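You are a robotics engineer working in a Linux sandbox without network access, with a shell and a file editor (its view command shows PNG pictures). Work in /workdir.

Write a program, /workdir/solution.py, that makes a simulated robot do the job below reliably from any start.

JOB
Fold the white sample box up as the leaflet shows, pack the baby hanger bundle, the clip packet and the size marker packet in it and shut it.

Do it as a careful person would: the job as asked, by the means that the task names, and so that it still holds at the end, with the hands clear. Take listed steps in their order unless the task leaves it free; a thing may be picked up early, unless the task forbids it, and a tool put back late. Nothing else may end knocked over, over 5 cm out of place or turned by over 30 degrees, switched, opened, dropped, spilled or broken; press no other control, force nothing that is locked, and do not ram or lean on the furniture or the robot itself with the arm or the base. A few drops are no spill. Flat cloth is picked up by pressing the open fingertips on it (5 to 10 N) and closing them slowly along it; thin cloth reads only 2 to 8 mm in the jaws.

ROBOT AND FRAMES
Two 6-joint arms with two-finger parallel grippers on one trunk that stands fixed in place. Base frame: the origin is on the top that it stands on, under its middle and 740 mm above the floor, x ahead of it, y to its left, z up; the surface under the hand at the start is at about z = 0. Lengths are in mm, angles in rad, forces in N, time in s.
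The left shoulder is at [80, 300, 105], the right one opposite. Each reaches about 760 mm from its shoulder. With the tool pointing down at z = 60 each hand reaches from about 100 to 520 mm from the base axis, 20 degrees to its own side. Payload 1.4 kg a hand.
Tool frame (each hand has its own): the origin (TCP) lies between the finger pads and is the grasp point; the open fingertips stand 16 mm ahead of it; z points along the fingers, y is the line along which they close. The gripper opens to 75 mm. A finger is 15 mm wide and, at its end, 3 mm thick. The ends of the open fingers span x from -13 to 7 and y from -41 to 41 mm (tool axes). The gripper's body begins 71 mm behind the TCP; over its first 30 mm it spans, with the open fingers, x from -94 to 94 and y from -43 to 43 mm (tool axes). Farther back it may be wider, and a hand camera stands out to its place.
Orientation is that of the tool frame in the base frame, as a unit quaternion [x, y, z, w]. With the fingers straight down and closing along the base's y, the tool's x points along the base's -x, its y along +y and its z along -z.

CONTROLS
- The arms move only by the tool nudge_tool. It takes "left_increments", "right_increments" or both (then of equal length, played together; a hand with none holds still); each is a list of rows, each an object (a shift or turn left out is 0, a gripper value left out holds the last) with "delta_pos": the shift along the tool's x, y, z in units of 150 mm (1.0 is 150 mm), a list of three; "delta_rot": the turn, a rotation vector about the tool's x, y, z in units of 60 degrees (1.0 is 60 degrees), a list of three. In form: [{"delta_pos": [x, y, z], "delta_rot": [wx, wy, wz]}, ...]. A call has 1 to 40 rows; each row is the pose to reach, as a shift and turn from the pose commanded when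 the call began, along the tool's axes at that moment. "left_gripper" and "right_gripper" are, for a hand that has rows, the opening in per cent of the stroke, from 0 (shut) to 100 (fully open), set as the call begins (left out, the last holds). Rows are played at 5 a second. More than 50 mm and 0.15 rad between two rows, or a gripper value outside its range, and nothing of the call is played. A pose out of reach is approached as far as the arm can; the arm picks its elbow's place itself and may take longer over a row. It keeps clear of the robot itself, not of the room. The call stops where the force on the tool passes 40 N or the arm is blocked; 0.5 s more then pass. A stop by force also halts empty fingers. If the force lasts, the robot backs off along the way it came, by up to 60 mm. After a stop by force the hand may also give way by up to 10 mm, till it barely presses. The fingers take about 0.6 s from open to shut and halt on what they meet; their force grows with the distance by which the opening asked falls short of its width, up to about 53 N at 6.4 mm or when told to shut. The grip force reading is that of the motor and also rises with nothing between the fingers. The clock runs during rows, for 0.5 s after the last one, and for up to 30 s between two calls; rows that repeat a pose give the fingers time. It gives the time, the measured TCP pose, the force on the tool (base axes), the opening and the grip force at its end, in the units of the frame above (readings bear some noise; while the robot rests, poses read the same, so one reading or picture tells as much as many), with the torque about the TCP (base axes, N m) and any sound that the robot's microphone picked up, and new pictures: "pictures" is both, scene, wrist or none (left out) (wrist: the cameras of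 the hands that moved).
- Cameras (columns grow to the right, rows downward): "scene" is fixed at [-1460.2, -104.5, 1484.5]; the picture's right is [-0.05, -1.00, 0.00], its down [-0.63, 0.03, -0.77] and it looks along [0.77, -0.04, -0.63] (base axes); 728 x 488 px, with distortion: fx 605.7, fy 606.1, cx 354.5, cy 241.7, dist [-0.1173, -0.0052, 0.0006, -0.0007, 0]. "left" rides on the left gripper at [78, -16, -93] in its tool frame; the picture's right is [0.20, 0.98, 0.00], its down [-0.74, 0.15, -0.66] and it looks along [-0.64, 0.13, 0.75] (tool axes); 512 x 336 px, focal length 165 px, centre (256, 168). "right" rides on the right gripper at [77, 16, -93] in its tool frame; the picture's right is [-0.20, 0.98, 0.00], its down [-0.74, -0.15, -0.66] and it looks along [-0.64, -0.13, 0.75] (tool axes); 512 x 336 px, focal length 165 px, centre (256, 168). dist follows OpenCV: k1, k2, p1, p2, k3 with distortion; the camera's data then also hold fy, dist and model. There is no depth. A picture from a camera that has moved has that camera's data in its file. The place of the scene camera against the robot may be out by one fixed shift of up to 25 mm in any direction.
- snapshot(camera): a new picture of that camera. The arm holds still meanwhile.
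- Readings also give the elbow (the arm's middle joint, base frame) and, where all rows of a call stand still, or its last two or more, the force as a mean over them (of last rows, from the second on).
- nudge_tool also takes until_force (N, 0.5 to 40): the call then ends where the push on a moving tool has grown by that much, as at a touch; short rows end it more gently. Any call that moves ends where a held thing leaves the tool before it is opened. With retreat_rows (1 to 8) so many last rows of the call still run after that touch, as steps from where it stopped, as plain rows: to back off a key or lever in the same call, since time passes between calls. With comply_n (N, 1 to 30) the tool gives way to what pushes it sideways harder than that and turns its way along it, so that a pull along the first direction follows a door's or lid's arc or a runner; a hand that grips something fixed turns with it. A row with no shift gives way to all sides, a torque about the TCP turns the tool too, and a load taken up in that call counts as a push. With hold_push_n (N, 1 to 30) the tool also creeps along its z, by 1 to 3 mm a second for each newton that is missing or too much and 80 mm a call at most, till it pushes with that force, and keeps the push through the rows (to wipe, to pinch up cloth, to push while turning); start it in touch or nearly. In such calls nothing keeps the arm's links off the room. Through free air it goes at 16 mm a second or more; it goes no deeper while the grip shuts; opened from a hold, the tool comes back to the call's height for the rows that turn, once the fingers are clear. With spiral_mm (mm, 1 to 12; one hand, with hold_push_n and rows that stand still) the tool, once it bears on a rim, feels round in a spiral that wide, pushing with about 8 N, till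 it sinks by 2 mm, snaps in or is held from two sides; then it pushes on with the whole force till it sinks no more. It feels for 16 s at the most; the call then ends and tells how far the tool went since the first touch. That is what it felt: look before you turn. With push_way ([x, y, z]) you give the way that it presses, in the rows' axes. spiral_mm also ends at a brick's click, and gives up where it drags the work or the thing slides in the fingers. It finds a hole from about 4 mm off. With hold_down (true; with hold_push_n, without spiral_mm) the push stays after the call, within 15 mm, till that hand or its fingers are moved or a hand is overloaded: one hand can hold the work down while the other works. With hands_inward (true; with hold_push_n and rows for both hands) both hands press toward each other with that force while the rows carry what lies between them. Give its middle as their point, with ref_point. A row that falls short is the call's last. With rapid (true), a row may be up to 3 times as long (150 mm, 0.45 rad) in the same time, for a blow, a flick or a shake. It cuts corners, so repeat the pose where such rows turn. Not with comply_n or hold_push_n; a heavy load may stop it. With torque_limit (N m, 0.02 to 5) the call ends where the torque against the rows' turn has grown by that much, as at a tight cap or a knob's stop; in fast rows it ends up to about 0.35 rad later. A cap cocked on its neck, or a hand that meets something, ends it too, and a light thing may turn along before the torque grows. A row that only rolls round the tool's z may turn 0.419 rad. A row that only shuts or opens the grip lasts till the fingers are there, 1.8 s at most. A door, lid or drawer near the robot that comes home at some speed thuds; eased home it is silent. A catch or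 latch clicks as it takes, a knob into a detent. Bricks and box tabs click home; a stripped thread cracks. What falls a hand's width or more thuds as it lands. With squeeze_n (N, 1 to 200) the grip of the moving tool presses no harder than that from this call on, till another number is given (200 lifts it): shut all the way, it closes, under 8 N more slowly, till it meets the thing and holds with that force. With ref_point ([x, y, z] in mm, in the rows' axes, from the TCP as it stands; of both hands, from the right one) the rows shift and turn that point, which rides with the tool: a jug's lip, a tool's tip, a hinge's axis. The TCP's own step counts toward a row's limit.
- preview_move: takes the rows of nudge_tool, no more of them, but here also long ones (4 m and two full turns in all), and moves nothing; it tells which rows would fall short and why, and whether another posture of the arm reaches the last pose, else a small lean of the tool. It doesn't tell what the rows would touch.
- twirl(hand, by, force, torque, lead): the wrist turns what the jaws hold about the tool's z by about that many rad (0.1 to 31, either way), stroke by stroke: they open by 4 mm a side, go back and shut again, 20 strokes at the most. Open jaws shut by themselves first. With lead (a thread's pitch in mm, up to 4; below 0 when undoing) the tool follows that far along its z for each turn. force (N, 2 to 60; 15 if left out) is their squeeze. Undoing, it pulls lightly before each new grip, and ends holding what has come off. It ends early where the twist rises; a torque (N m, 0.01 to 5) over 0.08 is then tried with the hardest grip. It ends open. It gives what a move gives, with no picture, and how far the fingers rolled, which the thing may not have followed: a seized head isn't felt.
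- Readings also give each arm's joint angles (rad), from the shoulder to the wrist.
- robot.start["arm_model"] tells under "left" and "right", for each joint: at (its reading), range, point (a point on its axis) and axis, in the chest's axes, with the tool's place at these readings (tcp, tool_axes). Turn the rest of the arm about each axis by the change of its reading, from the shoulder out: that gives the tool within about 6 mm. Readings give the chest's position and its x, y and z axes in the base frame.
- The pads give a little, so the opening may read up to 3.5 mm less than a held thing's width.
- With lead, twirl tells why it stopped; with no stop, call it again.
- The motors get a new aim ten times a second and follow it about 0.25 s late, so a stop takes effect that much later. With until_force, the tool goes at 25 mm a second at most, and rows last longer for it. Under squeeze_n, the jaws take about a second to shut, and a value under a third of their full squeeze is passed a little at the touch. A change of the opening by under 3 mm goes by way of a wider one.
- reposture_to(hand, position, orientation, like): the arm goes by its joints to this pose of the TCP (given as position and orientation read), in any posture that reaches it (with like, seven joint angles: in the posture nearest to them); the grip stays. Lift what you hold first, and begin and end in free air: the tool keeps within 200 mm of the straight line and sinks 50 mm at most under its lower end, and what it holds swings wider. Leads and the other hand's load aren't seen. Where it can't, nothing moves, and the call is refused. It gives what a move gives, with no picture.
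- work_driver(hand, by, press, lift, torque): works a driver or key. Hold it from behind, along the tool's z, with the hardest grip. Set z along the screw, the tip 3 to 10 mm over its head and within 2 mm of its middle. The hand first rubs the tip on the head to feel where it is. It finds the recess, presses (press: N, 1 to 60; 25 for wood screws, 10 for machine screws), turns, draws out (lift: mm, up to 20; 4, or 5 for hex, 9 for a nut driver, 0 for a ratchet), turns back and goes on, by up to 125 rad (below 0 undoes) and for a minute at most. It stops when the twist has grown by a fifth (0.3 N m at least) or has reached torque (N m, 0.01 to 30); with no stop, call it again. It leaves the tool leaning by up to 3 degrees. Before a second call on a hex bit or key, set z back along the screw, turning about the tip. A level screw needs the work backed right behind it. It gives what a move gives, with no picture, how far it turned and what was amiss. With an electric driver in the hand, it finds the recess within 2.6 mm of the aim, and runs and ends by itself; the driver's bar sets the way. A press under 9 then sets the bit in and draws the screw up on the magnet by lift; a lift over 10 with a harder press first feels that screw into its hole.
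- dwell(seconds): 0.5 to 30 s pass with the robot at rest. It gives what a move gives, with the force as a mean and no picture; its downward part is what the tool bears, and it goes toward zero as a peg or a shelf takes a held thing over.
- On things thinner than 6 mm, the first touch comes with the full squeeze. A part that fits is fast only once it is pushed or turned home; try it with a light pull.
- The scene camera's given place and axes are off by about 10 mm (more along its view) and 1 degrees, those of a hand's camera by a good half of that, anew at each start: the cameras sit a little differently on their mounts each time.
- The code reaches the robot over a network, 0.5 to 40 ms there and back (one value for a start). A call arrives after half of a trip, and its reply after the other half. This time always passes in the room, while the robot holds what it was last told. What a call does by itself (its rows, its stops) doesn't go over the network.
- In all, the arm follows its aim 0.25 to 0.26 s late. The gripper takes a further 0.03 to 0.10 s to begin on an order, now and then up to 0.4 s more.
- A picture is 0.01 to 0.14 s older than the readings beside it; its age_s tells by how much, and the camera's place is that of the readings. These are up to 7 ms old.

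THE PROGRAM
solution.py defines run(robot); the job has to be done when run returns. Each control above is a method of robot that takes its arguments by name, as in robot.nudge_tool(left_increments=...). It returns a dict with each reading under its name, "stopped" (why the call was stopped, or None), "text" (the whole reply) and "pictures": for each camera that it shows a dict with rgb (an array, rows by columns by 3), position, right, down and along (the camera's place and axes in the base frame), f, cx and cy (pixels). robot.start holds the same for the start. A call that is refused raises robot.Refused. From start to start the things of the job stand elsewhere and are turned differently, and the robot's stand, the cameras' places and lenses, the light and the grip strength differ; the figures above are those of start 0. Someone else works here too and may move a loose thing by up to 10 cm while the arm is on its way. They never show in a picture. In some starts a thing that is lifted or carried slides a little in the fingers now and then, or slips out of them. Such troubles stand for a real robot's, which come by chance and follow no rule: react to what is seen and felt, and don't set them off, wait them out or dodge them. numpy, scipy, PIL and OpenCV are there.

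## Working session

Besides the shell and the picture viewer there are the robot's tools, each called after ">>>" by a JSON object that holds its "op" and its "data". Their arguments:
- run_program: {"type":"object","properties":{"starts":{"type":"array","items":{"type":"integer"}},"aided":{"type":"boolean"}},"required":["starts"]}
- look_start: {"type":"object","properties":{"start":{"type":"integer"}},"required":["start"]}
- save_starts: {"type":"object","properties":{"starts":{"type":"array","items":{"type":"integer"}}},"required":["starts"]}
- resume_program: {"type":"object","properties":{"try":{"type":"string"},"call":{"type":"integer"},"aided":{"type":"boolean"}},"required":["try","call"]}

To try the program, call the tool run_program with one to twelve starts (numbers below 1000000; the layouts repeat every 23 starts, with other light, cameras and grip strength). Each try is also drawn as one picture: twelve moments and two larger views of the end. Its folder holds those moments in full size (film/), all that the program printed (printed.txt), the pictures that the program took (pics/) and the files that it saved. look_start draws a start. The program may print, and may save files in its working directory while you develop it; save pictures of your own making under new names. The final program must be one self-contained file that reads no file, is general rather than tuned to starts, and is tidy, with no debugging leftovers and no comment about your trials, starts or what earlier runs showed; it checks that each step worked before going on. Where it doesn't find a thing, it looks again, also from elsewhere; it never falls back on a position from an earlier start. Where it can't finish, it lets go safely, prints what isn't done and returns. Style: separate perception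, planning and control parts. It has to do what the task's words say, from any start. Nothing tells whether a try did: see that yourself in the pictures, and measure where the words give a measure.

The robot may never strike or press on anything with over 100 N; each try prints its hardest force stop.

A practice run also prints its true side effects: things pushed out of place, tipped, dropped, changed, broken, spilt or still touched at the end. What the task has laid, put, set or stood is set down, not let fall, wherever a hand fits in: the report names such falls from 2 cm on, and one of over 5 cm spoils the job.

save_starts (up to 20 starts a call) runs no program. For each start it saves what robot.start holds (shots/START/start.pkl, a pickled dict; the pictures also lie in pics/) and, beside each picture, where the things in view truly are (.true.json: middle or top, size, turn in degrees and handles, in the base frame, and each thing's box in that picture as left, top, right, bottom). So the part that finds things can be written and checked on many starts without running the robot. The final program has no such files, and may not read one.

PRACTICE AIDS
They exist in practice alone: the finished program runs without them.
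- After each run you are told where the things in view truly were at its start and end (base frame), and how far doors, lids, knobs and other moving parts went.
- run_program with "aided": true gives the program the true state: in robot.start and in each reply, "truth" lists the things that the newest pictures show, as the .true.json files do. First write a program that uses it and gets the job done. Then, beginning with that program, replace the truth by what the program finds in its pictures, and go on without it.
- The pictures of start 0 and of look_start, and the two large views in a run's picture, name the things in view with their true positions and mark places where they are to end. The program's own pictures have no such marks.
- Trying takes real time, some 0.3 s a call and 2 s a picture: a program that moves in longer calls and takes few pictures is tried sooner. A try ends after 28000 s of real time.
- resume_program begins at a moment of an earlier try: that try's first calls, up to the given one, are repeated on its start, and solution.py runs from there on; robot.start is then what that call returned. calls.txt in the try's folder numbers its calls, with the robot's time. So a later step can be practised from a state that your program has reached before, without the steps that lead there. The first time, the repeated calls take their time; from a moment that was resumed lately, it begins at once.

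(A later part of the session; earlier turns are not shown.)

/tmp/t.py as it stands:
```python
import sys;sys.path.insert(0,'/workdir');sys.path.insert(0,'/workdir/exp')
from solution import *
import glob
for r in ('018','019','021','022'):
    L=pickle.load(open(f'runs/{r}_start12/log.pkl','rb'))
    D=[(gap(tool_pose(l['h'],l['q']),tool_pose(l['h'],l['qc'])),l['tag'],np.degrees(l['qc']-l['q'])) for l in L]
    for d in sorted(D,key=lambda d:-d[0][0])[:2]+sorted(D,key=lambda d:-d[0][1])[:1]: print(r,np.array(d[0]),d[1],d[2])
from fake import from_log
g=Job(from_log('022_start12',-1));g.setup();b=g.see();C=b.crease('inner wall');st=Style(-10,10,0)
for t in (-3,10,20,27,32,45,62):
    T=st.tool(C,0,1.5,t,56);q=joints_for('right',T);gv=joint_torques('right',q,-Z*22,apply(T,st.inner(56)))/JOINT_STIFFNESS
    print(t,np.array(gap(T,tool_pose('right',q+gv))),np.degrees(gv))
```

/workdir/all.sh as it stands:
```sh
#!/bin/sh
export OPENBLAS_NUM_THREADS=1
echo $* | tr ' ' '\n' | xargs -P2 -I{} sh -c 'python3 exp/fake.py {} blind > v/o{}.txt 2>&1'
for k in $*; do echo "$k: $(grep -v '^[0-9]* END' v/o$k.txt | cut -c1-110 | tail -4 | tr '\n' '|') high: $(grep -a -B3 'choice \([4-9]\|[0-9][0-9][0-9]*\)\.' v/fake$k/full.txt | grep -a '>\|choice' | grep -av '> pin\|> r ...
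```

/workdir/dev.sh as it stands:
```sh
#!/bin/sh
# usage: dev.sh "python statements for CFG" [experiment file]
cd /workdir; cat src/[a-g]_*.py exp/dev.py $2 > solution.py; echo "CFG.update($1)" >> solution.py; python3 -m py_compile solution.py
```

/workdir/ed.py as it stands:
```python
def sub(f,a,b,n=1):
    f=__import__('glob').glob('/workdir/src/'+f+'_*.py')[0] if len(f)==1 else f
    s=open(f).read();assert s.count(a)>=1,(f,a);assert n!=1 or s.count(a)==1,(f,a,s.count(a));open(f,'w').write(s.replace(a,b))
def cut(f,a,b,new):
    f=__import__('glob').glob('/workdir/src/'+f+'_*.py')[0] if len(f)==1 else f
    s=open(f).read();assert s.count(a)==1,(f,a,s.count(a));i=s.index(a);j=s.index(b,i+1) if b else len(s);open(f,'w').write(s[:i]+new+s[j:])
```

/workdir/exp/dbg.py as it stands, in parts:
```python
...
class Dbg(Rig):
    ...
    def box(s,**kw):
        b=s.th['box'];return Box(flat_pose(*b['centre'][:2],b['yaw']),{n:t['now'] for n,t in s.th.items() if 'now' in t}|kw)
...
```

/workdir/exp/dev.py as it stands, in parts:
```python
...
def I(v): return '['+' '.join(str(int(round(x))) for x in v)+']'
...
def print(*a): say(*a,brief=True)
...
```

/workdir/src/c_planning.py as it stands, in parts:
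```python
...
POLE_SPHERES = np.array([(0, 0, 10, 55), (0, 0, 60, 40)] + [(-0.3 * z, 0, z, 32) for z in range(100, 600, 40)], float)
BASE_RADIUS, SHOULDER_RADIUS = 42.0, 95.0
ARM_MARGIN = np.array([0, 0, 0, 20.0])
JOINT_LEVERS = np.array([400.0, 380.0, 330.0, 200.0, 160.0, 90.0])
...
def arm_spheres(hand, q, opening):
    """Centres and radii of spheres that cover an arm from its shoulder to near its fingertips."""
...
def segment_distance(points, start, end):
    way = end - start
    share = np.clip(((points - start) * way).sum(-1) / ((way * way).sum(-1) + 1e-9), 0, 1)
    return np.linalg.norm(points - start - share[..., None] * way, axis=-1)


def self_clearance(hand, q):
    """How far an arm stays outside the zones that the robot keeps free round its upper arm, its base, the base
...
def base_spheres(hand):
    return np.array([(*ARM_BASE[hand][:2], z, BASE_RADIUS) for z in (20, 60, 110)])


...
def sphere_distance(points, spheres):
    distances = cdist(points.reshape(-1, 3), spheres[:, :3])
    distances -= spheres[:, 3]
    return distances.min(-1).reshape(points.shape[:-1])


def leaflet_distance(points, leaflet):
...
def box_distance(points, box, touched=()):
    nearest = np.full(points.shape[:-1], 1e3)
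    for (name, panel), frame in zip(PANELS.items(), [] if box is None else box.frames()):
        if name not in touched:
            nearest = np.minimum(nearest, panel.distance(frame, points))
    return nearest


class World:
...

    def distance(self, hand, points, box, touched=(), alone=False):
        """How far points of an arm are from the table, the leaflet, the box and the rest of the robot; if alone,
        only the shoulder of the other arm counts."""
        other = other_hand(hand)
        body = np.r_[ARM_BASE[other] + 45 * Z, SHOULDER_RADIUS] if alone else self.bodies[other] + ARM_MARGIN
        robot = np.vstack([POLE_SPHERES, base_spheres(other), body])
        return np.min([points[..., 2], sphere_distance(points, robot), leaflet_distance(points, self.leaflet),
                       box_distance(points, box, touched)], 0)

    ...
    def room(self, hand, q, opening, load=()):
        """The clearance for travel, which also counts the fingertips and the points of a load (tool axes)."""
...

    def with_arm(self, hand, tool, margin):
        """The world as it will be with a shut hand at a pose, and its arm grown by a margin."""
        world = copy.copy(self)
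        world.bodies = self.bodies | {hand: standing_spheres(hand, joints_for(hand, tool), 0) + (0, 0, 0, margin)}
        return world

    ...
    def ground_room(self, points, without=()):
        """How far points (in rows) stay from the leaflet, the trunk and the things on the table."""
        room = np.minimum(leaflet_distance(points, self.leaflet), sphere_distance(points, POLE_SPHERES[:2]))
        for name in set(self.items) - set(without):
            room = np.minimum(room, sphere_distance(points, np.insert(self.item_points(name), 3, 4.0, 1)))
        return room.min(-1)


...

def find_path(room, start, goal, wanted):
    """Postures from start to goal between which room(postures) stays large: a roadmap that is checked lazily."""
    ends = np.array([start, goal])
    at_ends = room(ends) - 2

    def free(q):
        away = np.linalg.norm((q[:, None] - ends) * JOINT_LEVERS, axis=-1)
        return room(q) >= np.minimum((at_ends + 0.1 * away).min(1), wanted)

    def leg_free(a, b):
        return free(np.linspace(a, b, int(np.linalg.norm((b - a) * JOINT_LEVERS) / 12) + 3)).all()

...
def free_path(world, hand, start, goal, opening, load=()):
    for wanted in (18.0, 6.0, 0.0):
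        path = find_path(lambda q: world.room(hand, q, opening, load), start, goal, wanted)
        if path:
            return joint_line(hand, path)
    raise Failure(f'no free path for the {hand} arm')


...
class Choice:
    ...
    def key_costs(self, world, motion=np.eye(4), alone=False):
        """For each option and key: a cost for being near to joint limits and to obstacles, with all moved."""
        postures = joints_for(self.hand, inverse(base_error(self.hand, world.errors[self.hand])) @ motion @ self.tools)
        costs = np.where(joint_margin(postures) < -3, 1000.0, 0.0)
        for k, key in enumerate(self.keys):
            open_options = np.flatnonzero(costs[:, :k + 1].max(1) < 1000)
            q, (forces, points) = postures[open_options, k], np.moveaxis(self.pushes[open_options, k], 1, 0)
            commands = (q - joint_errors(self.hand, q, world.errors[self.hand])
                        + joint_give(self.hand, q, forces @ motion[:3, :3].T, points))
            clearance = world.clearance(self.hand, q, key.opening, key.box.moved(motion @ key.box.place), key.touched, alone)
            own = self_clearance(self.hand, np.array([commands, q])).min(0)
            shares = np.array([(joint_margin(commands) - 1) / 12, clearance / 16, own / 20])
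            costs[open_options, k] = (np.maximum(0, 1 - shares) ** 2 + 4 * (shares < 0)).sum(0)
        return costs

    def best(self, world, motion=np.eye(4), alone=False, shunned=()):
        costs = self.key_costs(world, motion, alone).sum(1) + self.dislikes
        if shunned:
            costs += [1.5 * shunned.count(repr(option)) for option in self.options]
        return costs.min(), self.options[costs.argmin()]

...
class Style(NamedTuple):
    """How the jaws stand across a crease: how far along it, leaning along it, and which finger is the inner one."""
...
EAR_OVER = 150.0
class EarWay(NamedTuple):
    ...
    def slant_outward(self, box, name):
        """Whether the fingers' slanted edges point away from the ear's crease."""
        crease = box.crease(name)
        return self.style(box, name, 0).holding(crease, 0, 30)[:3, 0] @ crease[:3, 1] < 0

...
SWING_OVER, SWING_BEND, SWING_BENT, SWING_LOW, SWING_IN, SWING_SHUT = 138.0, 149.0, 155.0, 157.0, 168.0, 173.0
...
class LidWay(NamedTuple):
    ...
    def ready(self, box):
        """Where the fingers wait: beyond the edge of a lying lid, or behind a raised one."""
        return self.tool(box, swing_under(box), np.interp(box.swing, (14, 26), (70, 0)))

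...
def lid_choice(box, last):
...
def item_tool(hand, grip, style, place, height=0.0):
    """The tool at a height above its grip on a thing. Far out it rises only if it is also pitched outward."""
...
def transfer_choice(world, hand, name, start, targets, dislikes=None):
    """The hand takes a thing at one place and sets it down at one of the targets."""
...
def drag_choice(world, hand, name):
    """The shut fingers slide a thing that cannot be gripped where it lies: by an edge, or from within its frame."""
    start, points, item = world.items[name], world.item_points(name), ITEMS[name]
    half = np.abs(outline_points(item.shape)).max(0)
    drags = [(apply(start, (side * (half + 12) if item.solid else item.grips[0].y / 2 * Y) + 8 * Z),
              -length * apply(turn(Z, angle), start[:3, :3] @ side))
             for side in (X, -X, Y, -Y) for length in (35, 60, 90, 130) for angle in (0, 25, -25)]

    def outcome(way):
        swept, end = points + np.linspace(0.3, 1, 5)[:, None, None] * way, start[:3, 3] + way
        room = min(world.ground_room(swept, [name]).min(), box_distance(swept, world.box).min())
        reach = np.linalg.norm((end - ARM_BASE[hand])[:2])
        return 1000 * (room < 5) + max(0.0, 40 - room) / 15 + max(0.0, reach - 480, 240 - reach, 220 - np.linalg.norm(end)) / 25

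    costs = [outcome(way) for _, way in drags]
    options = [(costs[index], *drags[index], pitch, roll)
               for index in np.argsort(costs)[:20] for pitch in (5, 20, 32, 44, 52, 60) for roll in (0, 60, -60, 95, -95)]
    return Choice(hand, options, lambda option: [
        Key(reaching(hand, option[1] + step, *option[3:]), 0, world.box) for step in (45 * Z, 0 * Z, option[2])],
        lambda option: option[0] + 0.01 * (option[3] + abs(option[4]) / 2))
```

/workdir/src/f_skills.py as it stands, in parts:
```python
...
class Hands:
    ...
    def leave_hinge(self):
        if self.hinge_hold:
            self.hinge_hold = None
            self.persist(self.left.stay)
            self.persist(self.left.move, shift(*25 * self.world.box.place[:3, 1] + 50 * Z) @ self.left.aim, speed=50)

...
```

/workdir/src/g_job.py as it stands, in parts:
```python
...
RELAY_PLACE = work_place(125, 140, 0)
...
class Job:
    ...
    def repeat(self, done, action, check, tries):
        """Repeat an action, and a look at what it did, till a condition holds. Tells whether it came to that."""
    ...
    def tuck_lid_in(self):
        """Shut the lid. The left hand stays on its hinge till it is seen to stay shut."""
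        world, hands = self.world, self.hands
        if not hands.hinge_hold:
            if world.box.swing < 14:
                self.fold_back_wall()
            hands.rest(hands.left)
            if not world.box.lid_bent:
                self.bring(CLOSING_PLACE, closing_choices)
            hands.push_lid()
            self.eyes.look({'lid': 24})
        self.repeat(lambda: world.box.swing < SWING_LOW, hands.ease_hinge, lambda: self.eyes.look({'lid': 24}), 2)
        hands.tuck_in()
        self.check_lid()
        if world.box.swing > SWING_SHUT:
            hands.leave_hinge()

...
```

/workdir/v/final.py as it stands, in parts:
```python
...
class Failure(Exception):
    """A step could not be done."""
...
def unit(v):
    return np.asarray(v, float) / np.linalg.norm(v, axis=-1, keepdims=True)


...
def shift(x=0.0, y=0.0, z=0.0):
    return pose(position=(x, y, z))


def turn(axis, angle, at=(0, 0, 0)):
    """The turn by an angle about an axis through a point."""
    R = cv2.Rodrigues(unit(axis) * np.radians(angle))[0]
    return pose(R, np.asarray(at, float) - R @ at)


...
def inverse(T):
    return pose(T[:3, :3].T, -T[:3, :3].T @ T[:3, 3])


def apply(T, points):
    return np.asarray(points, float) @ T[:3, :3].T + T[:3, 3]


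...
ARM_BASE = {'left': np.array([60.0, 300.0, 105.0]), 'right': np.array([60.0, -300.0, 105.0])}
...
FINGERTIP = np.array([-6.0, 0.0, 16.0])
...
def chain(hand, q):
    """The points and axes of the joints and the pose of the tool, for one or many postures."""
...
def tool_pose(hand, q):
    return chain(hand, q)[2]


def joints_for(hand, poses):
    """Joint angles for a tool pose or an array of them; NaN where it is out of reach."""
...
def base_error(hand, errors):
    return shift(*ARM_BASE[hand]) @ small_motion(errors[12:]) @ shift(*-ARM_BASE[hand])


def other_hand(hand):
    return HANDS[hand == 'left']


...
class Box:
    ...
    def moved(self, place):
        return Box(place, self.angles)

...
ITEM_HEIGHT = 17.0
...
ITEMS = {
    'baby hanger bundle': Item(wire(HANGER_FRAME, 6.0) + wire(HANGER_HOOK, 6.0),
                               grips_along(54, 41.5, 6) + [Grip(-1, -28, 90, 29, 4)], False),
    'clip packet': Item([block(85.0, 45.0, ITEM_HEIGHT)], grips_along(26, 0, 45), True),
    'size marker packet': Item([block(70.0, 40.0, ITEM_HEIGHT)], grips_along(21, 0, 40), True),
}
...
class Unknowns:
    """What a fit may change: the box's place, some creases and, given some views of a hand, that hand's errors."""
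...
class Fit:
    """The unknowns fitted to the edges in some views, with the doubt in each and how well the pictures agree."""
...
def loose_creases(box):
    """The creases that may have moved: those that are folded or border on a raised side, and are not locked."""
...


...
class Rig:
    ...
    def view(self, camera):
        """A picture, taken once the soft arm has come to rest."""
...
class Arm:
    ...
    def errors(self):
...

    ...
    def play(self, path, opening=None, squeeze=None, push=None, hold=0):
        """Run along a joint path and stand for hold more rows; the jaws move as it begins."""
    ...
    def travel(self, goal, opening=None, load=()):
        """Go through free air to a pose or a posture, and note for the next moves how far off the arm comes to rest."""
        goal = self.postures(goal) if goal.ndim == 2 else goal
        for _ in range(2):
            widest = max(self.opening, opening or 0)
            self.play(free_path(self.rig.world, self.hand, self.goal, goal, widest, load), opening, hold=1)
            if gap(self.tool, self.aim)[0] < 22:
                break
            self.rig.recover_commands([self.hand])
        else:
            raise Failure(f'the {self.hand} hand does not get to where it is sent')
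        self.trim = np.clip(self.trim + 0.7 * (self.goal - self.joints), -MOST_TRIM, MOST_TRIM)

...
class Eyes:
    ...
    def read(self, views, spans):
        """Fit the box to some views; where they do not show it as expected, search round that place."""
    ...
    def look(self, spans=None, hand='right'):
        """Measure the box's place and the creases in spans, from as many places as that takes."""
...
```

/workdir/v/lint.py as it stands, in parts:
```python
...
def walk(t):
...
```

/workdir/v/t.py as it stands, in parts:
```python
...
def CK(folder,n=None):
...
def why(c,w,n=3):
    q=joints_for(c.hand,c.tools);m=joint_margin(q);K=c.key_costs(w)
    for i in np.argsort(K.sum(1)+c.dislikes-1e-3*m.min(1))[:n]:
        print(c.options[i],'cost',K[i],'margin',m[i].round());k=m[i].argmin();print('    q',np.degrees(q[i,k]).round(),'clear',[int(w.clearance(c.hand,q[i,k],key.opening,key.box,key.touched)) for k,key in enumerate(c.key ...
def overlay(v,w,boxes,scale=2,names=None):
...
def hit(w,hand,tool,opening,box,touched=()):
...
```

```bash
cd /workdir && grep -a "^83[2-5]" runs/074_start122/full.txt | cut -c1-130; cat v/h.py - > v/t.py <<'E'
w,ck=CK('074_start122',833)
c=lid_choice(w.box,SWING_OVER);why(c,w,2);way=c.best(w)[1]
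T=way.ready(w.box);q1=joints_for('left',inverse(base_error('left',w.errors['left']))@T);q0=ck['arms']['left']['goal']
print(w.box.swing,w.errors['left'],w.room('left',np.array([q0,q1]),75))
for q in free_path(w,'left',q0,q1,75)[-8:]: print(I(apply(inverse(w.box.place)@tool_pose('left',q),FINGERTIP)),w.room('left',q,75).round(),hit(w,'left',tool_pose('left',q),75,w.box))
w,ck=CK('074_start119',840);name='clip packet';print(np.linalg.norm((w.items[name][:3,3]-ARM_BASE['left'])[:2]))
why(transfer_choice(w,'left',name,w.items[name],[RELAY_PLACE@turn(Z,a) for a in range(0,360,30)]),w,3)
print(hit(w,'left',item_tool('left',ITEMS[name].grips[0],Style(0,0,0),w.items[name]),73,w.box))
E
OPENBLAS_NUM_THREADS=1 python3 v/t.py;  grep -a "clip" runs/074_start119/full.txt | head -3| cut -c1-130
```

```text
833   r:push_lid:2733 tip[38 -103 16] e[-2 2 -4]2d F[-1 -4 -1] g0.2 (424 -52 26) wt=78 iw=101 bw=29
833  > swing_flat_lid
833    choice 4.2 LidWay(along=30, yaw=0, roll=100, pitches=(30, 35))
834   l:travel:2143 tip[32 284 59] e[-4 4 3]2d F[0 1 3] g0.0 (427 -55 28) t11 bw=19 l=-4
834  > swing_lid  138.0
835   l:bear_lid:2649 tip[35 284 56] e[-2 3 0]1d F[-1 3 6] g0.0 (428 -56 28) t10 bw=17 l=-6 t=69
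LidWay(along=30, yaw=0, roll=100, pitches=(30, 35)) cost [1.7 1.7 0.6 0.  0.  0.  0.  0.  0. ] margin [15. 15. 16. 16. 17. 17. 25. 24. 22.]
    q [ -69.   -7.  159.  -32.    5. -103.] clear [25, 25, 27, 63, 62, 20, 16, 21, 17] own [-9. -9. 61. 66. 69. 70. 63. 63. 63.]
LidWay(along=30, yaw=15, roll=100, pitches=(30, 35)) cost [1.4 1.4 0.5 0.4 0.4 0.4 0.  0.  0. ] margin [ 1.  1.  3.  4.  5.  5. 25. 24. 22.]
    q [ -80.   -6.  157.  -27.   27. -117.] clear [38, 38, 55, 86, 34, 0, 16, 21, 17] own [-3. -3. 20. 36. 46. 50. 63. 63. 63.]
30.616883113221995 [  0.    0.4   0.1  -3.5  -2.4   0.8   0.   -0.2   0.    8.5  -2.6  -1.3  -0.1  -0.4   0.  -28.1   3.4   0.2] [66.6 -9.1]
[58 249 274] 26.0 [(26, 'leaflet', 24), (36, 'tuck', 8)]
[58 245 242] 15.0 [(15, 'tuck', 5), (17, 'leaflet', 24)]
[57 243 210] -1.0 [(-1, 'tuck', 2), (11, 'leaflet', 24)]
[56 244 177] -1.0 [(-1, 'tuck', 2), (4, 'leaflet', 24)]
[56 247 146] -4.0 [(-4, 'lid', 0), (-2, 'leaflet', 24)]
[55 253 114] -3.0 [(-3, 'leaflet', 24), (-2, 'tuck', 13)]
[54 261 84] -4.0 [(-4, 'tuck', 12), (-2, 'leaflet', 17)]
[53 272 54] -9.0 [(-9, 'leaflet', 17), (-2, 'tuck', 12)]
483.1361841883311
(Grip(x=0, y=0, yaw=0, width=45, dislike=0), Style(along=0, lean=0, flip=0), 1) cost [13.8 11.   0.   0. ] margin [14. -2. 19. 29.]
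    q [-17.  68.  24.  88.   0. -43.] clear [-28, -19, 20, 10] own [171. 133.  99.  99.]
(Grip(x=0, y=0, yaw=0, width=45, dislike=0), Style(along=0, lean=0, flip=0), 0) cost [13.8 11.   0.   0. ] margin [14. -2. 18. 35.]
    q [-17.  68.  24.  88.   0. -43.] clear [-28, -19, 32, 13] own [171. 133.  96.  96.]
(Grip(x=0, y=0, yaw=0, width=45, dislike=0), Style(along=0, lean=0, flip=0), 8) cost [13.8 11.   0.   0. ] margin [14. -2. 17. 34.]
    q [-17.  68.  24.  88.   0. -43.] clear [-28, -19, 65, 29] own [171. 133.  45.  45.]
[(-19, 'leaflet', 38), (29, 'table', 0)]
74    spot clip packet True (261 453 26) err(-1.2 8.2 -0.9)
830  > drag left clip packet
833    check clip packet (265 451 27) err(-1.6 3.7 0.5)
```

```bash
cd /workdir && grep -n "\.distance(hand\|\.room(\|\.clearance(" src/*.py | cut -c1-140; cat > v/e.py <<'E'
import sys;sys.path.insert(0,'/workdir')
from ed import *
cut('c','    def distance(self, hand, points','    def with_arm','''    def distances(self, hand, points, box, touched=(), alone=False):
        """How far points of an arm are from the table, the rest of the robot, the leaflet and the box; if alone,
        only the shoulder of the other arm counts."""
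        other = other_hand(hand)
        body = np.r_[ARM_BASE[other] + 45 * Z, SHOULDER_RADIUS] if alone else self.bodies[other] + ARM_MARGIN
        robot = np.vstack([POLE_SPHERES, base_spheres(other), body])
        return np.array([points[..., 2], sphere_distance(points, robot), leaflet_distance(points, self.leaflet),
                         box_distance(points, box, touched)])

    def clearances(self, hand, q, opening, box, touched=(), alone=False):
        centres, radii = arm_spheres(hand, q, opening)
        return (self.distances(hand, centres, box, touched, alone) - radii).min(-1)

    def rooms(self, hand, q, opening, load=()):
        """The clearances for travel, kind by kind. They also count the fingertips and the points of a load (tool axes)."""
        tool = tool_pose(hand, q)
        points = np.array([FINGERTIP + (0, side * (opening / 2 + 1.5), 0) for side in (-1, 0, 1)] + list(load))
        points = points @ np.swapaxes(tool[..., :3, :3], -1, -2) + tool[..., None, :3, 3]
        height, *others = self.distances(hand, points, self.box).min(-1)
        rooms = [height - ITEM_HEIGHT, *(each - 5 for each in others), *self.clearances(hand, q, opening, self.box)]
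        if len(load):
            upper_arm = np.moveaxis(chain(hand, q)[0][..., None, 1:3, :], -2, 0)
            rooms += [segment_distance(points, *upper_arm).min(-1) - 40, sphere_distance(points, base_spheres(hand)).min(-1)]
        return np.array(rooms + [self_clearance(hand, q)])

    def room(self, hand, q, opening):
        return self.rooms(hand, q, opening).min(0)

''')
cut('c','def find_path(room','    def leg_free','''def find_path(rooms, start, goal, wanted):
    """Postures from start to goal between which all rooms(postures) stay large: a roadmap that is checked lazily.
    Near a tight end less will do, but only a kind of room that is lacking there may be lacking near it."""
    ends = np.array([start, goal])
    at_ends = rooms(ends) - 2
    at_ends = np.minimum(at_ends, np.maximum(at_ends.min(0), 2.0))

    def free(q):
        away = np.linalg.norm((q[:, None] - ends) * JOINT_LEVERS, axis=-1)
        return np.all(rooms(q) >= np.minimum((at_ends[:, None] + 0.1 * away).min(-1), wanted), 0)

''')
sub('c','(18.0, 6.0, 0.0)','(18.0, 6.0, -2.0)')
sub('c','world.room(hand, q, opening, load)','world.rooms(hand, q, opening, load)')
sub('c','''            clearance = world.clearance(self.hand, q, key.opening, key.box.moved(motion @ key.box.place), key.touched, alone)
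''','''            box = key.box.moved(motion @ key.box.place)
            clearance = world.clearances(self.hand, q, key.opening, box, key.touched, alone).min(0)
''')
cut('c','    def outcome(way):','    costs = [outcome','''    def outcome(way):
        swept, end = points + np.linspace(0.3, 1, 5)[:, None, None] * way, shift(*way - 12 * unit(way)) @ start
        room = min(world.ground_room(swept, [name]).min(), box_distance(swept, world.box).min())
        reach = np.linalg.norm((end[:3, 3] - ARM_BASE[hand])[:2])
        gripping = transfer_choice(world, hand, name, end, [end]).best(world, alone=True)[0]
        return (1000 * (room < 5) + max(0.0, 40 - room) / 15 + min(gripping, 40.0) / 8
                + max(0.0, reach - 480, 240 - reach, 220 - np.linalg.norm(end[:3, 3])) / 25)

''')
sub('g','''            self.eyes.look({'lid': 24})
        self.repeat(''','''            self.eyes.look({'lid': 24})
        if world.box.swing < SWING_OVER - 25:
            hands.leave_hinge()
            raise Failure('the lid has not come over')
        self.repeat(''')
sub('/workdir/v/h.py','w.clearance(c.hand,q[i,k],key.opening,key.box,key.touched)','w.clearances(c.hand,q[i,k],key.opening,key.box,key.touched).min()')
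E
python3 v/e.py; grep -n "clearance(\|\.distance(h\|\.room(" exp/fake.py exp/dev.py | cut -c1-160; ./dev.sh "last=12"; cat v/h.py - > v/t.py <<'E'
w,ck=CK('074_start122',833)
c=lid_choice(w.box,SWING_OVER);way=c.best(w)[1]
T=way.ready(w.box);q1=joints_for('left',inverse(base_error('left',w.errors['left']))@T);q0=ck['arms']['left']['goal']
for op in (75,0):
  t=time.time();print(w.rooms('left',np.array([q0,q1]),op).T.round())
  try:
    for q in free_path(w,'left',q0,q1,op)[-6:]: print(I(apply(inverse(w.box.place)@tool_pose('left',q),FINGERTIP)),w.room('left',q,op).round(),hit(w,'left',tool_pose('left',q),op,w.box))
  except Failure as e: print(e)
  print(time.time()-t)
for n in (833,840,850):
    w,ck=CK('074_start119',n);name='clip packet';t=time.time();c=drag_choice(w,'left',name);print(c.best(w),time.time()-t)
E
OPENBLAS_NUM_THREADS=1 python3 v/t.py; grep -n -A22 "^def read_box" src/b_perception.py;  grep -n -A12 "^def loose_creases" src/b_perception.py
```

```text
src/c_planning.py:117:        return (self.distance(hand, centres, box, touched, alone) - radii).min(-1)
src/c_planning.py:124:        tips = np.minimum(self.distance(hand, points, self.box) - 5, points[..., 2] - ITEM_HEIGHT).min(-1)
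src/c_planning.py:129:        return np.min([tips, self.clearance(hand, q, opening, self.box), self_clearance(hand, q)], 0)
src/c_planning.py:215:        path = find_path(lambda q: world.room(hand, q, opening, load), start, goal, wanted)
src/c_planning.py:255:            spare = np.minimum(world.room(view.hand, postures, STROKE) - 25, (apart - 70) / 2)
src/c_planning.py:338:            clearance = world.clearance(self.hand, q, key.opening, key.box.moved(motion @ key.box.place), key.touched,
src/f_skills.py:44:        if arm.tool[2, 3] < 110 or self.world.room(arm.hand, arm.joints, arm.opening) < 5:
exp/fake.py:45:                    q=joints_for(h,T);worst=np.minimum(worst,(joint_margin(q),self_clearance(h,q)))
[[107. 396. 198. 338. 120. 252. 181. 330.  67.]
 [  4. 138.  40.   2.  27.  63.  -9.  -2.   0.]]
[46 292 51] 3.0 [(3, 'leaflet', 17), (4, 'tuck', 12)]
[43 284 51] 1.0 [(1, 'tuck', 12), (2, 'lid', 13)]
[40 278 53] -0.0 [(0, 'lid', 14), (0, 'tuck', 14)]
[37 274 55] -1.0 [(-1, 'tuck', 14), (0, 'lid', 14)]
[45 273 55] -1.0 [(-1, 'tuck', 12), (0, 'leaflet', 17)]
[53 272 54] -9.0 [(-9, 'leaflet', 17), (-2, 'tuck', 12)]
3.6073052883148193
[[107. 418. 236. 373. 120. 252. 198. 333.  67.]
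 [ 36. 160.  50.  38.  50.  63.   2.  29.   0.]]
[3 323 37] 19.0 [(30, 'leaflet', 24), (43, 'table', 2)]
[12 310 38] 17.0 [(22, 'leaflet', 24), (43, 'table', 2)]
[22 299 40] 13.0 [(15, 'leaflet', 24), (42, 'tuck', 32)]
[32 288 43] 9.0 [(10, 'leaflet', 24), (39, 'tuck', 32)]
[43 279 48] 4.0 [(7, 'leaflet', 17), (35, 'lid', 12)]
[53 272 54] 0.0 [(2, 'leaflet', 14), (29, 'lid', 12)]
0.6107914447784424
(np.float64(0.43662407037939743), (np.float64(0.0), array([514.7, 122.6,   8. ]), array([-100.5,   82.4,   -0. ]), 20, 0)) 2.363938570022583
(np.float64(2.52489343293968), (np.float64(0.015), array([527. ,  98.5,   8. ]), array([-56.4, 117.1,  -0. ]), 44, 0)) 2.0071535110473633
(np.float64(12.674926243620547), (np.float64(0.015), array([509.7,  95.2,   8. ]), array([-24.2, 127.7,  -0. ]), 32, 0)) 2.138432741165161
523:def read_box(sights, errors, box, leaflet, spans):
524-    """Fit the box's place and its creases; spans tells for some creases how far off they may be."""
525-    views, loose = [sight.view for sight in sights], loose_creases(box)
526-    fit, spans = Fit(Unknowns(box, errors, spans), views, leaflet, (14, 8, 4)), dict(spans)
527-    scanned = list(spans)
528-    for reaches in ((8, 4, 3, 2), (5, 3, 2)):
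529-        rough = fit.box
530-        for name in filter(scanned.__contains__, CREASES):
531-            rough = rough.folded({name: scan_crease(sights, rough, leaflet, name, box.angles[name], spans.setdefault(name, 0))})
532-        creases = [name for name in CREASES if name in loose or name in spans]
533-        fit = Fit(Unknowns(rough, errors, creases, usual_place=box.place), views, leaflet, reaches)
534-        moved = gap(fit.box.place, rough.place)[0] > 3
535-        scanned = [name for name in CREASES if name in spans and moved
536-                   or name in creases + ['front wall'] * (not box.locked) and fit.missed(name) > 4 and fit.agreement(name) < 0.4]
537-        if not scanned or fit.agreement() < 0.25:
538-            break
539-    return fit
540-
541-
542-def find_blank(views, errors, guess):
543-    """Search widely for the flat box, in all turns, and fit it with the errors of the hand that saw it. Its sides and
544-    ears look the same after a half turn, so that is always tried too."""
545-    def fitted(place):
516:def loose_creases(box):
517-    """The creases that may have moved: those that are folded or border on a raised side, and are not locked."""
518-    locked = SIDES + FRONT + FRONT_EARS if box.locked else ()
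519-    return [name for name in CREASES if name not in locked
520-            and (abs(box.angles[name]) > 3 or name in FRONT_EARS + BACK_EARS and box.angles[PANELS[name].parent] > 45)]
521-
522-
523-def read_box(sights, errors, box, leaflet, spans):
524-    """Fit the box's place and its creases; spans tells for some creases how far off they may be."""
525-    views, loose = [sight.view for sight in sights], loose_creases(box)
526-    fit, spans = Fit(Unknowns(box, errors, spans), views, leaflet, (14, 8, 4)), dict(spans)
527-    scanned = list(spans)
528-    for reaches in ((8, 4, 3, 2), (5, 3, 2)):
```

```bash
cd /workdir && cat > v/e.py <<'E'
import sys;sys.path.insert(0,'/workdir')
from ed import *
sub('d','''            widest = max(self.opening, opening or 0)
            self.play(free_path(self.rig.world, self.hand, self.goal, goal, widest, load), opening, hold=1)
''','''            jaws = self.opening if opening is None else opening
            shutting = [self.goal] * int(max(0.0, self.opening - jaws) / 18)
            self.play([*shutting, *free_path(self.rig.world, self.hand, self.goal, goal, jaws, load)], opening, hold=1)
''')
E
python3 v/e.py; sed -n 50,54p exp/fake.py | cut -c1-260; ./dev.sh "last=12"; cat src/[a-g]_*.py > v/final.py; python3 v/lint.py; ./all.sh 7 4 10 20 22 5 13 1
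```

```text
                    g=a[h+'_gripper']*.75
                    if g==0: g=52 if 'roll_up' in names or 'break_front' in names else {'b':6,'c':45,'s':40}[Fake.held[0]] if 'transfer' in names else 3
                    if g==3 and 'roll_inner_wall' in names: g=9
                    if 'roll_up' in names and a.get('squeeze_n')==17: g=54
                    s.r[h+'_grip_width']=g
once: ['run']
long: [(1555, 131), (1644, 131), (2307, 136)]
7: 523 sim 964 real 79 cpu 77 mem 133| high: transfer right baby:5.3; 
4: 515 sim 973 real 63 cpu 62 mem 130| high: transfer right size:5.8; raise_lid  :7.6; transfer left clip:5.0; 
10: 531 sim 980 real 69 cpu 68 mem 127| high: transfer left clip:4.8; 
20: 425 trying again, as the baby hanger bundle is not in the hand|522 sim 976 real 69 cpu 68 mem 136| high: drag right size:5.0; transfer right baby:4.9; 
22: 519 sim 955 real 60 cpu 59 mem 122| high: 
5: 534 sim 989 real 73 cpu 72 mem 148| high: 
13: 540 sim 1000 real 71 cpu 70 mem 144| high: 
1: 514 sim 963 real 59 cpu 58 mem 125| high: 
```

```bash
cd /workdir && cat src/[a-g]_*.py > v/final.py; python3 v/lint.py; for n in 1555 1644 2307; do sed -n "${n}p" v/final.py; done; wc -l v/final.py
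```

```text
once: ['run']
long: [(1555, 131), (1644, 131), (2307, 136)]
    ways = [way for way in ways if way.end < 115 or way.lean < (100 if way.end < EAR_OVER or way.slant_outward(box, name) else 85)]
    return [above] + path + [(-29.5, 48, -4, 31), (-24.5, 41, -3, 26), (-19.5, 35, -2, 21), (-14.5, 30, -1, 16), (-8.5, 27, 0, 10)]
        fit = Fit(Unknowns(world.box, world.errors, loose_creases(world.box), 6.0), [self.rig.view(hand)], world.leaflet, (14, 8, 4, 2))
3102 v/final.py
```

```bash
cd /workdir && python3 - <<'E'
from ed import *
import glob
for f in glob.glob('src/[a-g]_*.py'):
    s=open(f).read()
    for key in ["ways = [way for way in ways if way.end < 115", "return [above] + path + [(-29.5", "fit = Fit(Unknowns(world.box, world.errors, loose_creases(world.box), 6.0)"]:
        if key in s:
            i=s.index(key); j=s.rfind('\n',0,i); k=s.index('\n',i)
            print(f, repr(s[j:k+1]))
E
```

```text
src/c_planning.py '\n    ways = [way for way in ways if way.end < 115 or way.lean < (100 if way.end < EAR_OVER or way.slant_outward(box, name) else 85)]\n'
src/c_planning.py '\n    return [above] + path + [(-29.5, 48, -4, 31), (-24.5, 41, -3, 26), (-19.5, 35, -2, 21), (-14.5, 30, -1, 16), (-8.5, 27, 0, 10)]\n'
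src/e_looking.py '\n        fit = Fit(Unknowns(world.box, world.errors, loose_creases(world.box), 6.0), [self.rig.view(hand)], world.leaflet, (14, 8, 4, 2))\n'
```

```bash
cd /workdir && python3 - <<'E'
from ed import *
sub('c',"    ways = [way for way in ways if way.end < 115 or way.lean < (100 if way.end < EAR_OVER or way.slant_outward(box, name) else 85)]\n",
"    ways = [way for way in ways\n            if way.end < 115 or way.lean < (100 if way.end < EAR_OVER or way.slant_outward(box, name) else 85)]\n")
sub('c',"    return [above] + path + [(-29.5, 48, -4, 31), (-24.5, 41, -3, 26), (-19.5, 35, -2, 21), (-14.5, 30, -1, 16), (-8.5, 27, 0, 10)]\n",
"    inward = [(-29.5, 48, -4, 31), (-24.5, 41, -3, 26), (-19.5, 35, -2, 21), (-14.5, 30, -1, 16), (-8.5, 27, 0, 10)]\n    return [above] + path + inward\n")
sub('e',"        fit = Fit(Unknowns(world.box, world.errors, loose_creases(world.box), 6.0), [self.rig.view(hand)], world.leaflet, (14, 8, 4, 2))\n",
"        unknowns = Unknowns(world.box, world.errors, loose_creases(world.box), 6.0)\n        fit = Fit(unknowns, [self.rig.view(hand)], world.leaflet, (14, 8, 4, 2))\n")
E
grep -n -B14 "inward = \[(-29.5" src/c_planning.py; grep -n -B8 -A14 "unknowns = Unknowns(world.box, world.errors, loose_creases(world.box), 6.0)" src/e_looking.py
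cat src/[a-g]_*.py > v/final.py; python3 v/lint.py; cp -r src bak/src75; cat src/[a-g]_*.py > solution.py; python3 -c "import solution"; cat src/g_job.py
```

```text
641-    if angles.sum() > 150:
642-        for front, off in [(angles[0], 14)] + [(front, 0) for front in np.linspace(angles[0], 91, 4)]:
643-            y, z = apply(turn(X, front), (0, PANELS['front wall'].length, -CARD / 2))[1:]
644-            path.append((y + off - 2 - STROKE * cosd(12), z - 12 + STROKE * sind(12), -12, STROKE))
645-        path += [(-56, 64, -15, 60), (-45, 61, -15, 48), (-37, 55, -10, 39)]
646-    else:
647-        steps = [(*angles, 17, 0, 18)]
648-        steps += [(front, angles[1] + k / 2, min(angles[2] + 4 * k, 78), 17 + k, -k, 1.5)
649-                  for k, front in enumerate(np.linspace(angles[0], 90, 6)[1:], 1)]
650-        steps += [(90, 12, 78, 25, -5, 1.5), (90, 13, 93, 28, -5, 1.5), (90, 15, 105, 31, -5, 1.5)]
651-        for *state, along, tilt, off in steps:
652-            y, z = apply(inverse(crease) @ box.folded(dict(zip(FRONT, state))).panel('inner wall'), (0, along, -off))[1:]
653-            path.append((y + 3 * max(0.0, sind(sum(state))), z, tilt, 50))
654-    above = tuple(np.add(path[0], (0, 30 if angles.sum() > 150 else 14, 0, 0)))
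655:    inward = [(-29.5, 48, -4, 31), (-24.5, 41, -3, 26), (-19.5, 35, -2, 21), (-14.5, 30, -1, 16), (-8.5, 27, 0, 10)]
115-            spans = {name: min(110, span * (1.5 if fit.agreement(name) < 0.42 else 1)) for name, span in spans.items()}
116-        if fit.agreement() < 0.4:
117-            raise Failure('the box is not to be seen')
118-        world.box = fit.box
119-
120-    def glance(self, hand):
121-        """Make sure, just before touching the box, that it still lies where it was seen."""
122-        world = self.world
123:        unknowns = Unknowns(world.box, world.errors, loose_creases(world.box), 6.0)
124-        fit = Fit(unknowns, [self.rig.view(hand)], world.leaflet, (14, 8, 4, 2))
125-        distance, angle = gap(fit.box.place, world.box.place)
126-        if fit.weights.sum() > 40 and (fit.agreement() < 0.35 or distance > 7 or angle > 3):
127-            raise Failure('the box is not where it was')
128-
129-    def spot(self, name, views, hidden_by=()):
130-        """Note where some views show a thing. Tells whether any does."""
131-        sights = [item_sight(view, self.world.errors, name, hidden_by) for view in views]
132-        spots = [(size * (1 if sight.view.hand else 0.3), index, place)
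133-                 for index, sight in enumerate(sights) for size, place in item_spots(sight, name)]
134-        for _, index, guess in sorted(spots, key=lambda spot: -spot[0])[:4]:
135-            place = find_item(sights[index], name, guess, 30)
136-            if place is not None:
137-                self.world.items[name] = place
once: ['run']
long: []


# ======================================================================================
# The job
# ======================================================================================

FRONT_PLACE = work_place(497, -85, 47)
BACK_PLACE = work_place(520, -65, 50)
WING_PLACE = work_place(700, -45, 50)
TUCK_PLACE = work_place(640, -52, 30)
PACKING_PLACE = work_place(535, -35, 30)
CLOSING_PLACE = work_place(435, -35, 27)
PARKING_PLACE = work_place(150, 225, 0)
RELAY_PLACE = work_place(125, 140, 0)
READY = dict.fromkeys(CREASES, 90.0) | {'back wall': SWING_REST, 'lid': 0.0}


class Job:
    def __init__(self, rig):
        self.rig, self.world = rig, rig.world
        self.eyes = Eyes(rig)
        self.hands = Hands(rig, self.eyes)
        self.moves = []

    def steps(self):
        return [('find the box and the things', self.find_all), ('make room for the box', self.make_room),
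                ('fold the sides up', self.fold_sides), ('crease the inner wall', self.crease_inner_wall),
                ('fold the front ears in', self.fold_front_ears), ('fold the front wall up', self.fold_front_wall),
                ('roll the inner wall over', self.lock_front), ('fold the back ears in', self.fold_back_ears),
                ('fold the wings', self.fold_wings), ('fold the tuck', self.fold_tuck),
                ('fold the back wall up', self.fold_back_wall), ('pack the things', self.pack),
                ('shut the lid', self.shut)]

    def angle(self, name):
        return unrolled(self.world.box, name).angles[name]

    def attempt(self, action):
        """Do an action. After a trouble the hands let go, and another way is preferred. Tells whether it went through."""
        try:
            action()
        except Failure as trouble:
            print(f'trying again, as {trouble}')
            self.hands.shunned.append(self.hands.chosen)
            self.hands.let_go()
            return False
        return True

    def repeat(self, done, action, check, tries):
        """Repeat an action, and a look at what it did, till a condition holds. Tells whether it came to that."""
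        for _ in range(tries):
            if done():
                break
            if self.attempt(action):
                self.hands.shunned.clear()
            if not self.attempt(check):
                check()
        return done()

    def until(self, done, action, check, tries):
        if not self.repeat(done, action, check, tries):
            raise Failure(f'{tries} tries did not do it')

    def fold(self, name, wanted, action, tries, watch=(), slack=0):
        """Repeat an action till a crease is seen to be folded by an angle; after two tries a little less will do."""
        def check():
            self.eyes.look(dict.fromkeys(watch, 20) | {name: 60})

        self.repeat(lambda: self.angle(name) >= wanted, action, check, 2)
        self.until(lambda: self.angle(name) >= wanted - slack, action, check, tries - 2)

    def slide_to(self, goal):
        """After three slides a place a little farther off will do."""
        def within(*slack):
            return lambda: np.all(np.less(gap(self.world.box.place, goal), slack))

        self.repeat(within(16, 5), lambda: self.hands.slide(goal), self.eyes.look, 3)
        self.until(within(35, 9), lambda: self.hands.slide(goal), self.eyes.look, 5)

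    def bring(self, wanted, actions):
        """Slide the box to where some actions are in reach."""
        self.slide_to(choose_place(self.world, self.world.box, wanted, actions))

    def find_all(self):
        self.eyes.survey()
        for name in ITEMS:
            if not self.eyes.spot(name, self.eyes.surveyed):
                self.eyes.search(name)

    def footprints(self):
        """The box as it lies and at the places where it will lie next, each with a margin."""
        box, later = self.world.box, dict.fromkeys(SIDES + FRONT, 90.0)
        if box.angles['back wall'] > 10:
            return [(box.folded({'back wall': 0.0}), 15.0)]
        if box.angles['front wall'] < 45:
            return [(box, 15.0), (Box(FRONT_PLACE), 35.0)]
        return [(box, 15.0), (Box(WING_PLACE, later), 50.0), (Box(TUCK_PLACE, later), 40.0),
                (Box(PACKING_PLACE, READY).swung(0), 65.0)]

    def move_item(self, name, packing=False):
        """One move that brings a thing into the box, or else to a spot from which the right hand can do that."""
        world, arms = self.world, self.rig.arms
        start, box = world.items[name], world.box if packing else Box(PACKING_PLACE, READY)
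        bearable = POOR + 3 * self.moves.count(name) - 2 * len(self.hands.shunned)
        if packing and packing_cost(world, name, start, box) < bearable:
            self.hands.rest(arms['left'])
            return self.hands.transfer(arms['right'], name, packed_places(box, name))
        self.moves += [name] * packing
        sights = [card_sight(view, world.errors) for view in self.eyes.surveyed if view.hand]
        spots = parking_places(world, sights, name, self.footprints(), RELAY_PLACE if packing else PARKING_PLACE, box)
        costs = {hand: transfer_choice(world, hand, name, start, *spots).best(world, alone=True)[0] for hand in HANDS}
        hand = min(HANDS, key=lambda each: min(costs[each], 2 * POOR) + np.linalg.norm(start[:3, 3] - ARM_BASE[each]) / 50)
        self.hands.rest(arms[other_hand(hand)])
        if costs[hand] < POOR or costs[hand] < min(3 * POOR, drag_choice(world, hand, name).best(world)[0]):
            return self.hands.transfer(arms[hand], name, *spots)
        return self.hands.drag(arms[hand], name)

    def make_room(self, fetch=False):
        """Park the things that lie in the box's way; with fetch also those that the box would cut off."""
        def clear(name):
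            points = self.world.item_points(name)
            beyond_box = apply(inverse(self.world.box.place), points)[:, 1].max() < -100
            return not (fetch and beyond_box) and all(box_distance(points, box).min() > margin - 10
                                                      for box, margin in self.footprints())

        for name in ITEMS:
            self.until(lambda: clear(name), lambda: self.move_item(name), lambda: None, 6)
        self.hands.rest(self.hands.left)

    def loosen(self, name):
        """Tells whether a few strokes get a lying panel off the table."""
        return self.repeat(lambda: self.angle(name) > 12, lambda: self.hands.stroke(name), lambda: self.eyes.look({name: 60}), 3)

    def lift(self, name, least):
        """A panel that stays flat may lie too near the table's edge for the outer fingertip."""
        if not self.loosen(name) and max(map(self.angle, SIDES)) > 45:
            self.slide_to(inward_place(self.world, self.world.box, name))
        self.fold(name, least, lambda: self.hands.stroke(name), 7, slack=4)

    def fold_sides(self):
        """Lift a side that is in reach, so that the box can be slid by it to where the rest is in reach."""
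        names = sorted(SIDES, key=lambda name: lifting_cost(self.world, self.world.box, name))
        self.lift(next(filter(self.loosen, names), names[0]), 48)
        self.bring(FRONT_PLACE, sides_choices)
        for name in sorted(SIDES, key=self.angle):
            self.lift(name, 48)
        for name in SIDES:
            self.fold(name, 84, lambda: self.hands.bend_side(name), 4, slack=2)

    def crease_inner_wall(self):
        def stroke():
            self.bring(FRONT_PLACE, front_choices)
            self.hands.stroke('inner wall')

        self.fold('inner wall', 55, stroke, 9, slack=2)

    def fold_ears(self, names):
        for name in names[::-1]:
            self.fold(name, 79, lambda: self.hands.bend_ear(name), 8, slack=4)

    def fold_front_ears(self):
        self.eyes.look(dict.fromkeys(FRONT_EARS, 30))
        self.fold_ears(FRONT_EARS)

    def fold_front_wall(self):
        self.fold('front wall', 12, self.hands.break_front, 4, ['inner wall'])
        self.fold('front wall', 38, self.hands.raise_front, 4, ['inner wall'], slack=4)

    def lock_front(self):
        """The tabs are heard to click home, and the front wall is then seen to stay up."""
        def roll():
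            if self.angle('front wall') < 30:
                self.fold_front_wall()
            if roll_choice(self.world.box).best(self.world, alone=True)[0] > POOR / 2:
                self.bring(FRONT_PLACE, lambda box: [roll_choice(box), pin_choice(box)])
            self.hands.roll_inner_wall()

        def check():
            clicked = self.world.box.locked
            self.eyes.look({'front wall': 60} | ({} if clicked else {'inner wall': 45}))
            if self.angle('front wall') > (68 if clicked else 82):
                self.hands.expect(LATCHED)
                self.eyes.look()

        self.until(lambda: self.world.box.locked, roll, check, 6)

    def fold_back_ears(self):
        self.eyes.look(dict.fromkeys(BACK_EARS, 30))
        self.bring(BACK_PLACE, lambda box: ears_choices(box, BACK_EARS) + [pin_choice(box)])
        self.fold_ears(BACK_EARS)
        self.hands.rest(self.hands.left)

    def fold_wings(self):
        self.make_room(fetch=True)
        self.bring(WING_PLACE, lambda box: [choice(box, name) for name in WINGS for choice in (stroke_choice, wing_choice)])
        for name in WINGS[::-1]:
            self.lift(name, 46)
            self.fold(name, 86, lambda: self.hands.bend_wing(name), 4, slack=2)

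    def fold_tuck(self):
        self.bring(TUCK_PLACE, lambda box: [stroke_choice(box, 'tuck')])
        self.lift('tuck', 55)

    def fold_back_wall(self):
        self.bring(PACKING_PLACE, raising_choices)
        self.fold('back wall', 22, self.hands.raise_lid, 5, slack=6)

    def packed(self, name, slack):
        """Whether a thing lies on the floor of the box, where it leaves room for the wings and the tuck."""
        x, y = apply(inverse(self.world.box.place), self.world.item_points(name))[:, :2].T
        return np.abs(x).max() < 104 + slack and y.min() > -71 - slack and y.max() < 87 + slack

    def pack(self):
        for name in ITEMS:
            move = functools.partial(self.move_item, name, packing=True)
            self.until(lambda: self.packed(name, 7), move, lambda: None, 8)
            self.repeat(lambda: self.packed(name, 0), move, lambda: None, 1)
            self.until(lambda: self.packed(name, 7), move, lambda: None, 4)

    def tuck_lid_in(self):
        """Shut the lid. The left hand stays on its hinge till it is seen to stay shut."""
        world, hands = self.world, self.hands
        if not hands.hinge_hold:
            if world.box.swing < 14:
                self.fold_back_wall()
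            hands.rest(hands.left)
            if not world.box.lid_bent:
                self.bring(CLOSING_PLACE, closing_choices)
            hands.push_lid()
            self.eyes.look({'lid': 24})
        if world.box.swing < SWING_OVER - 25:
            hands.leave_hinge()
            raise Failure('the lid has not come over')
        self.repeat(lambda: world.box.swing < SWING_LOW, hands.ease_hinge, lambda: self.eyes.look({'lid': 24}), 2)
        hands.tuck_in()
        self.check_lid()
        if world.box.swing > SWING_SHUT:
            hands.leave_hinge()

    def check_lid(self):
        self.eyes.look({'lid': 39, 'tuck': 54} if self.hands.hinge_hold else {'back wall': 45, 'lid': 45, 'tuck': 30})

    def shut(self):
        self.until(lambda: self.world.box.swing > SWING_SHUT and not self.hands.hinge_hold, self.tuck_lid_in, self.check_lid, 5)

    def withdraw(self):
        for action in (self.hands.leave_hinge, self.hands.let_go,
                       *(functools.partial(self.hands.rest, arm) for arm in self.rig.arms.values())):
            with contextlib.suppress(Failure):
                action()


def run(robot):
    job = Job(Rig(robot, World()))
    steps = job.steps()
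    for index, (_, step) in enumerate(steps):
        try:
            step()
        except (Failure, ArithmeticError, LookupError, ValueError) as trouble:
            print(f'Gave up, as {trouble}. Not done: {", ".join(what for what, _ in steps[index:])}.')
            break
    job.withdraw()
```

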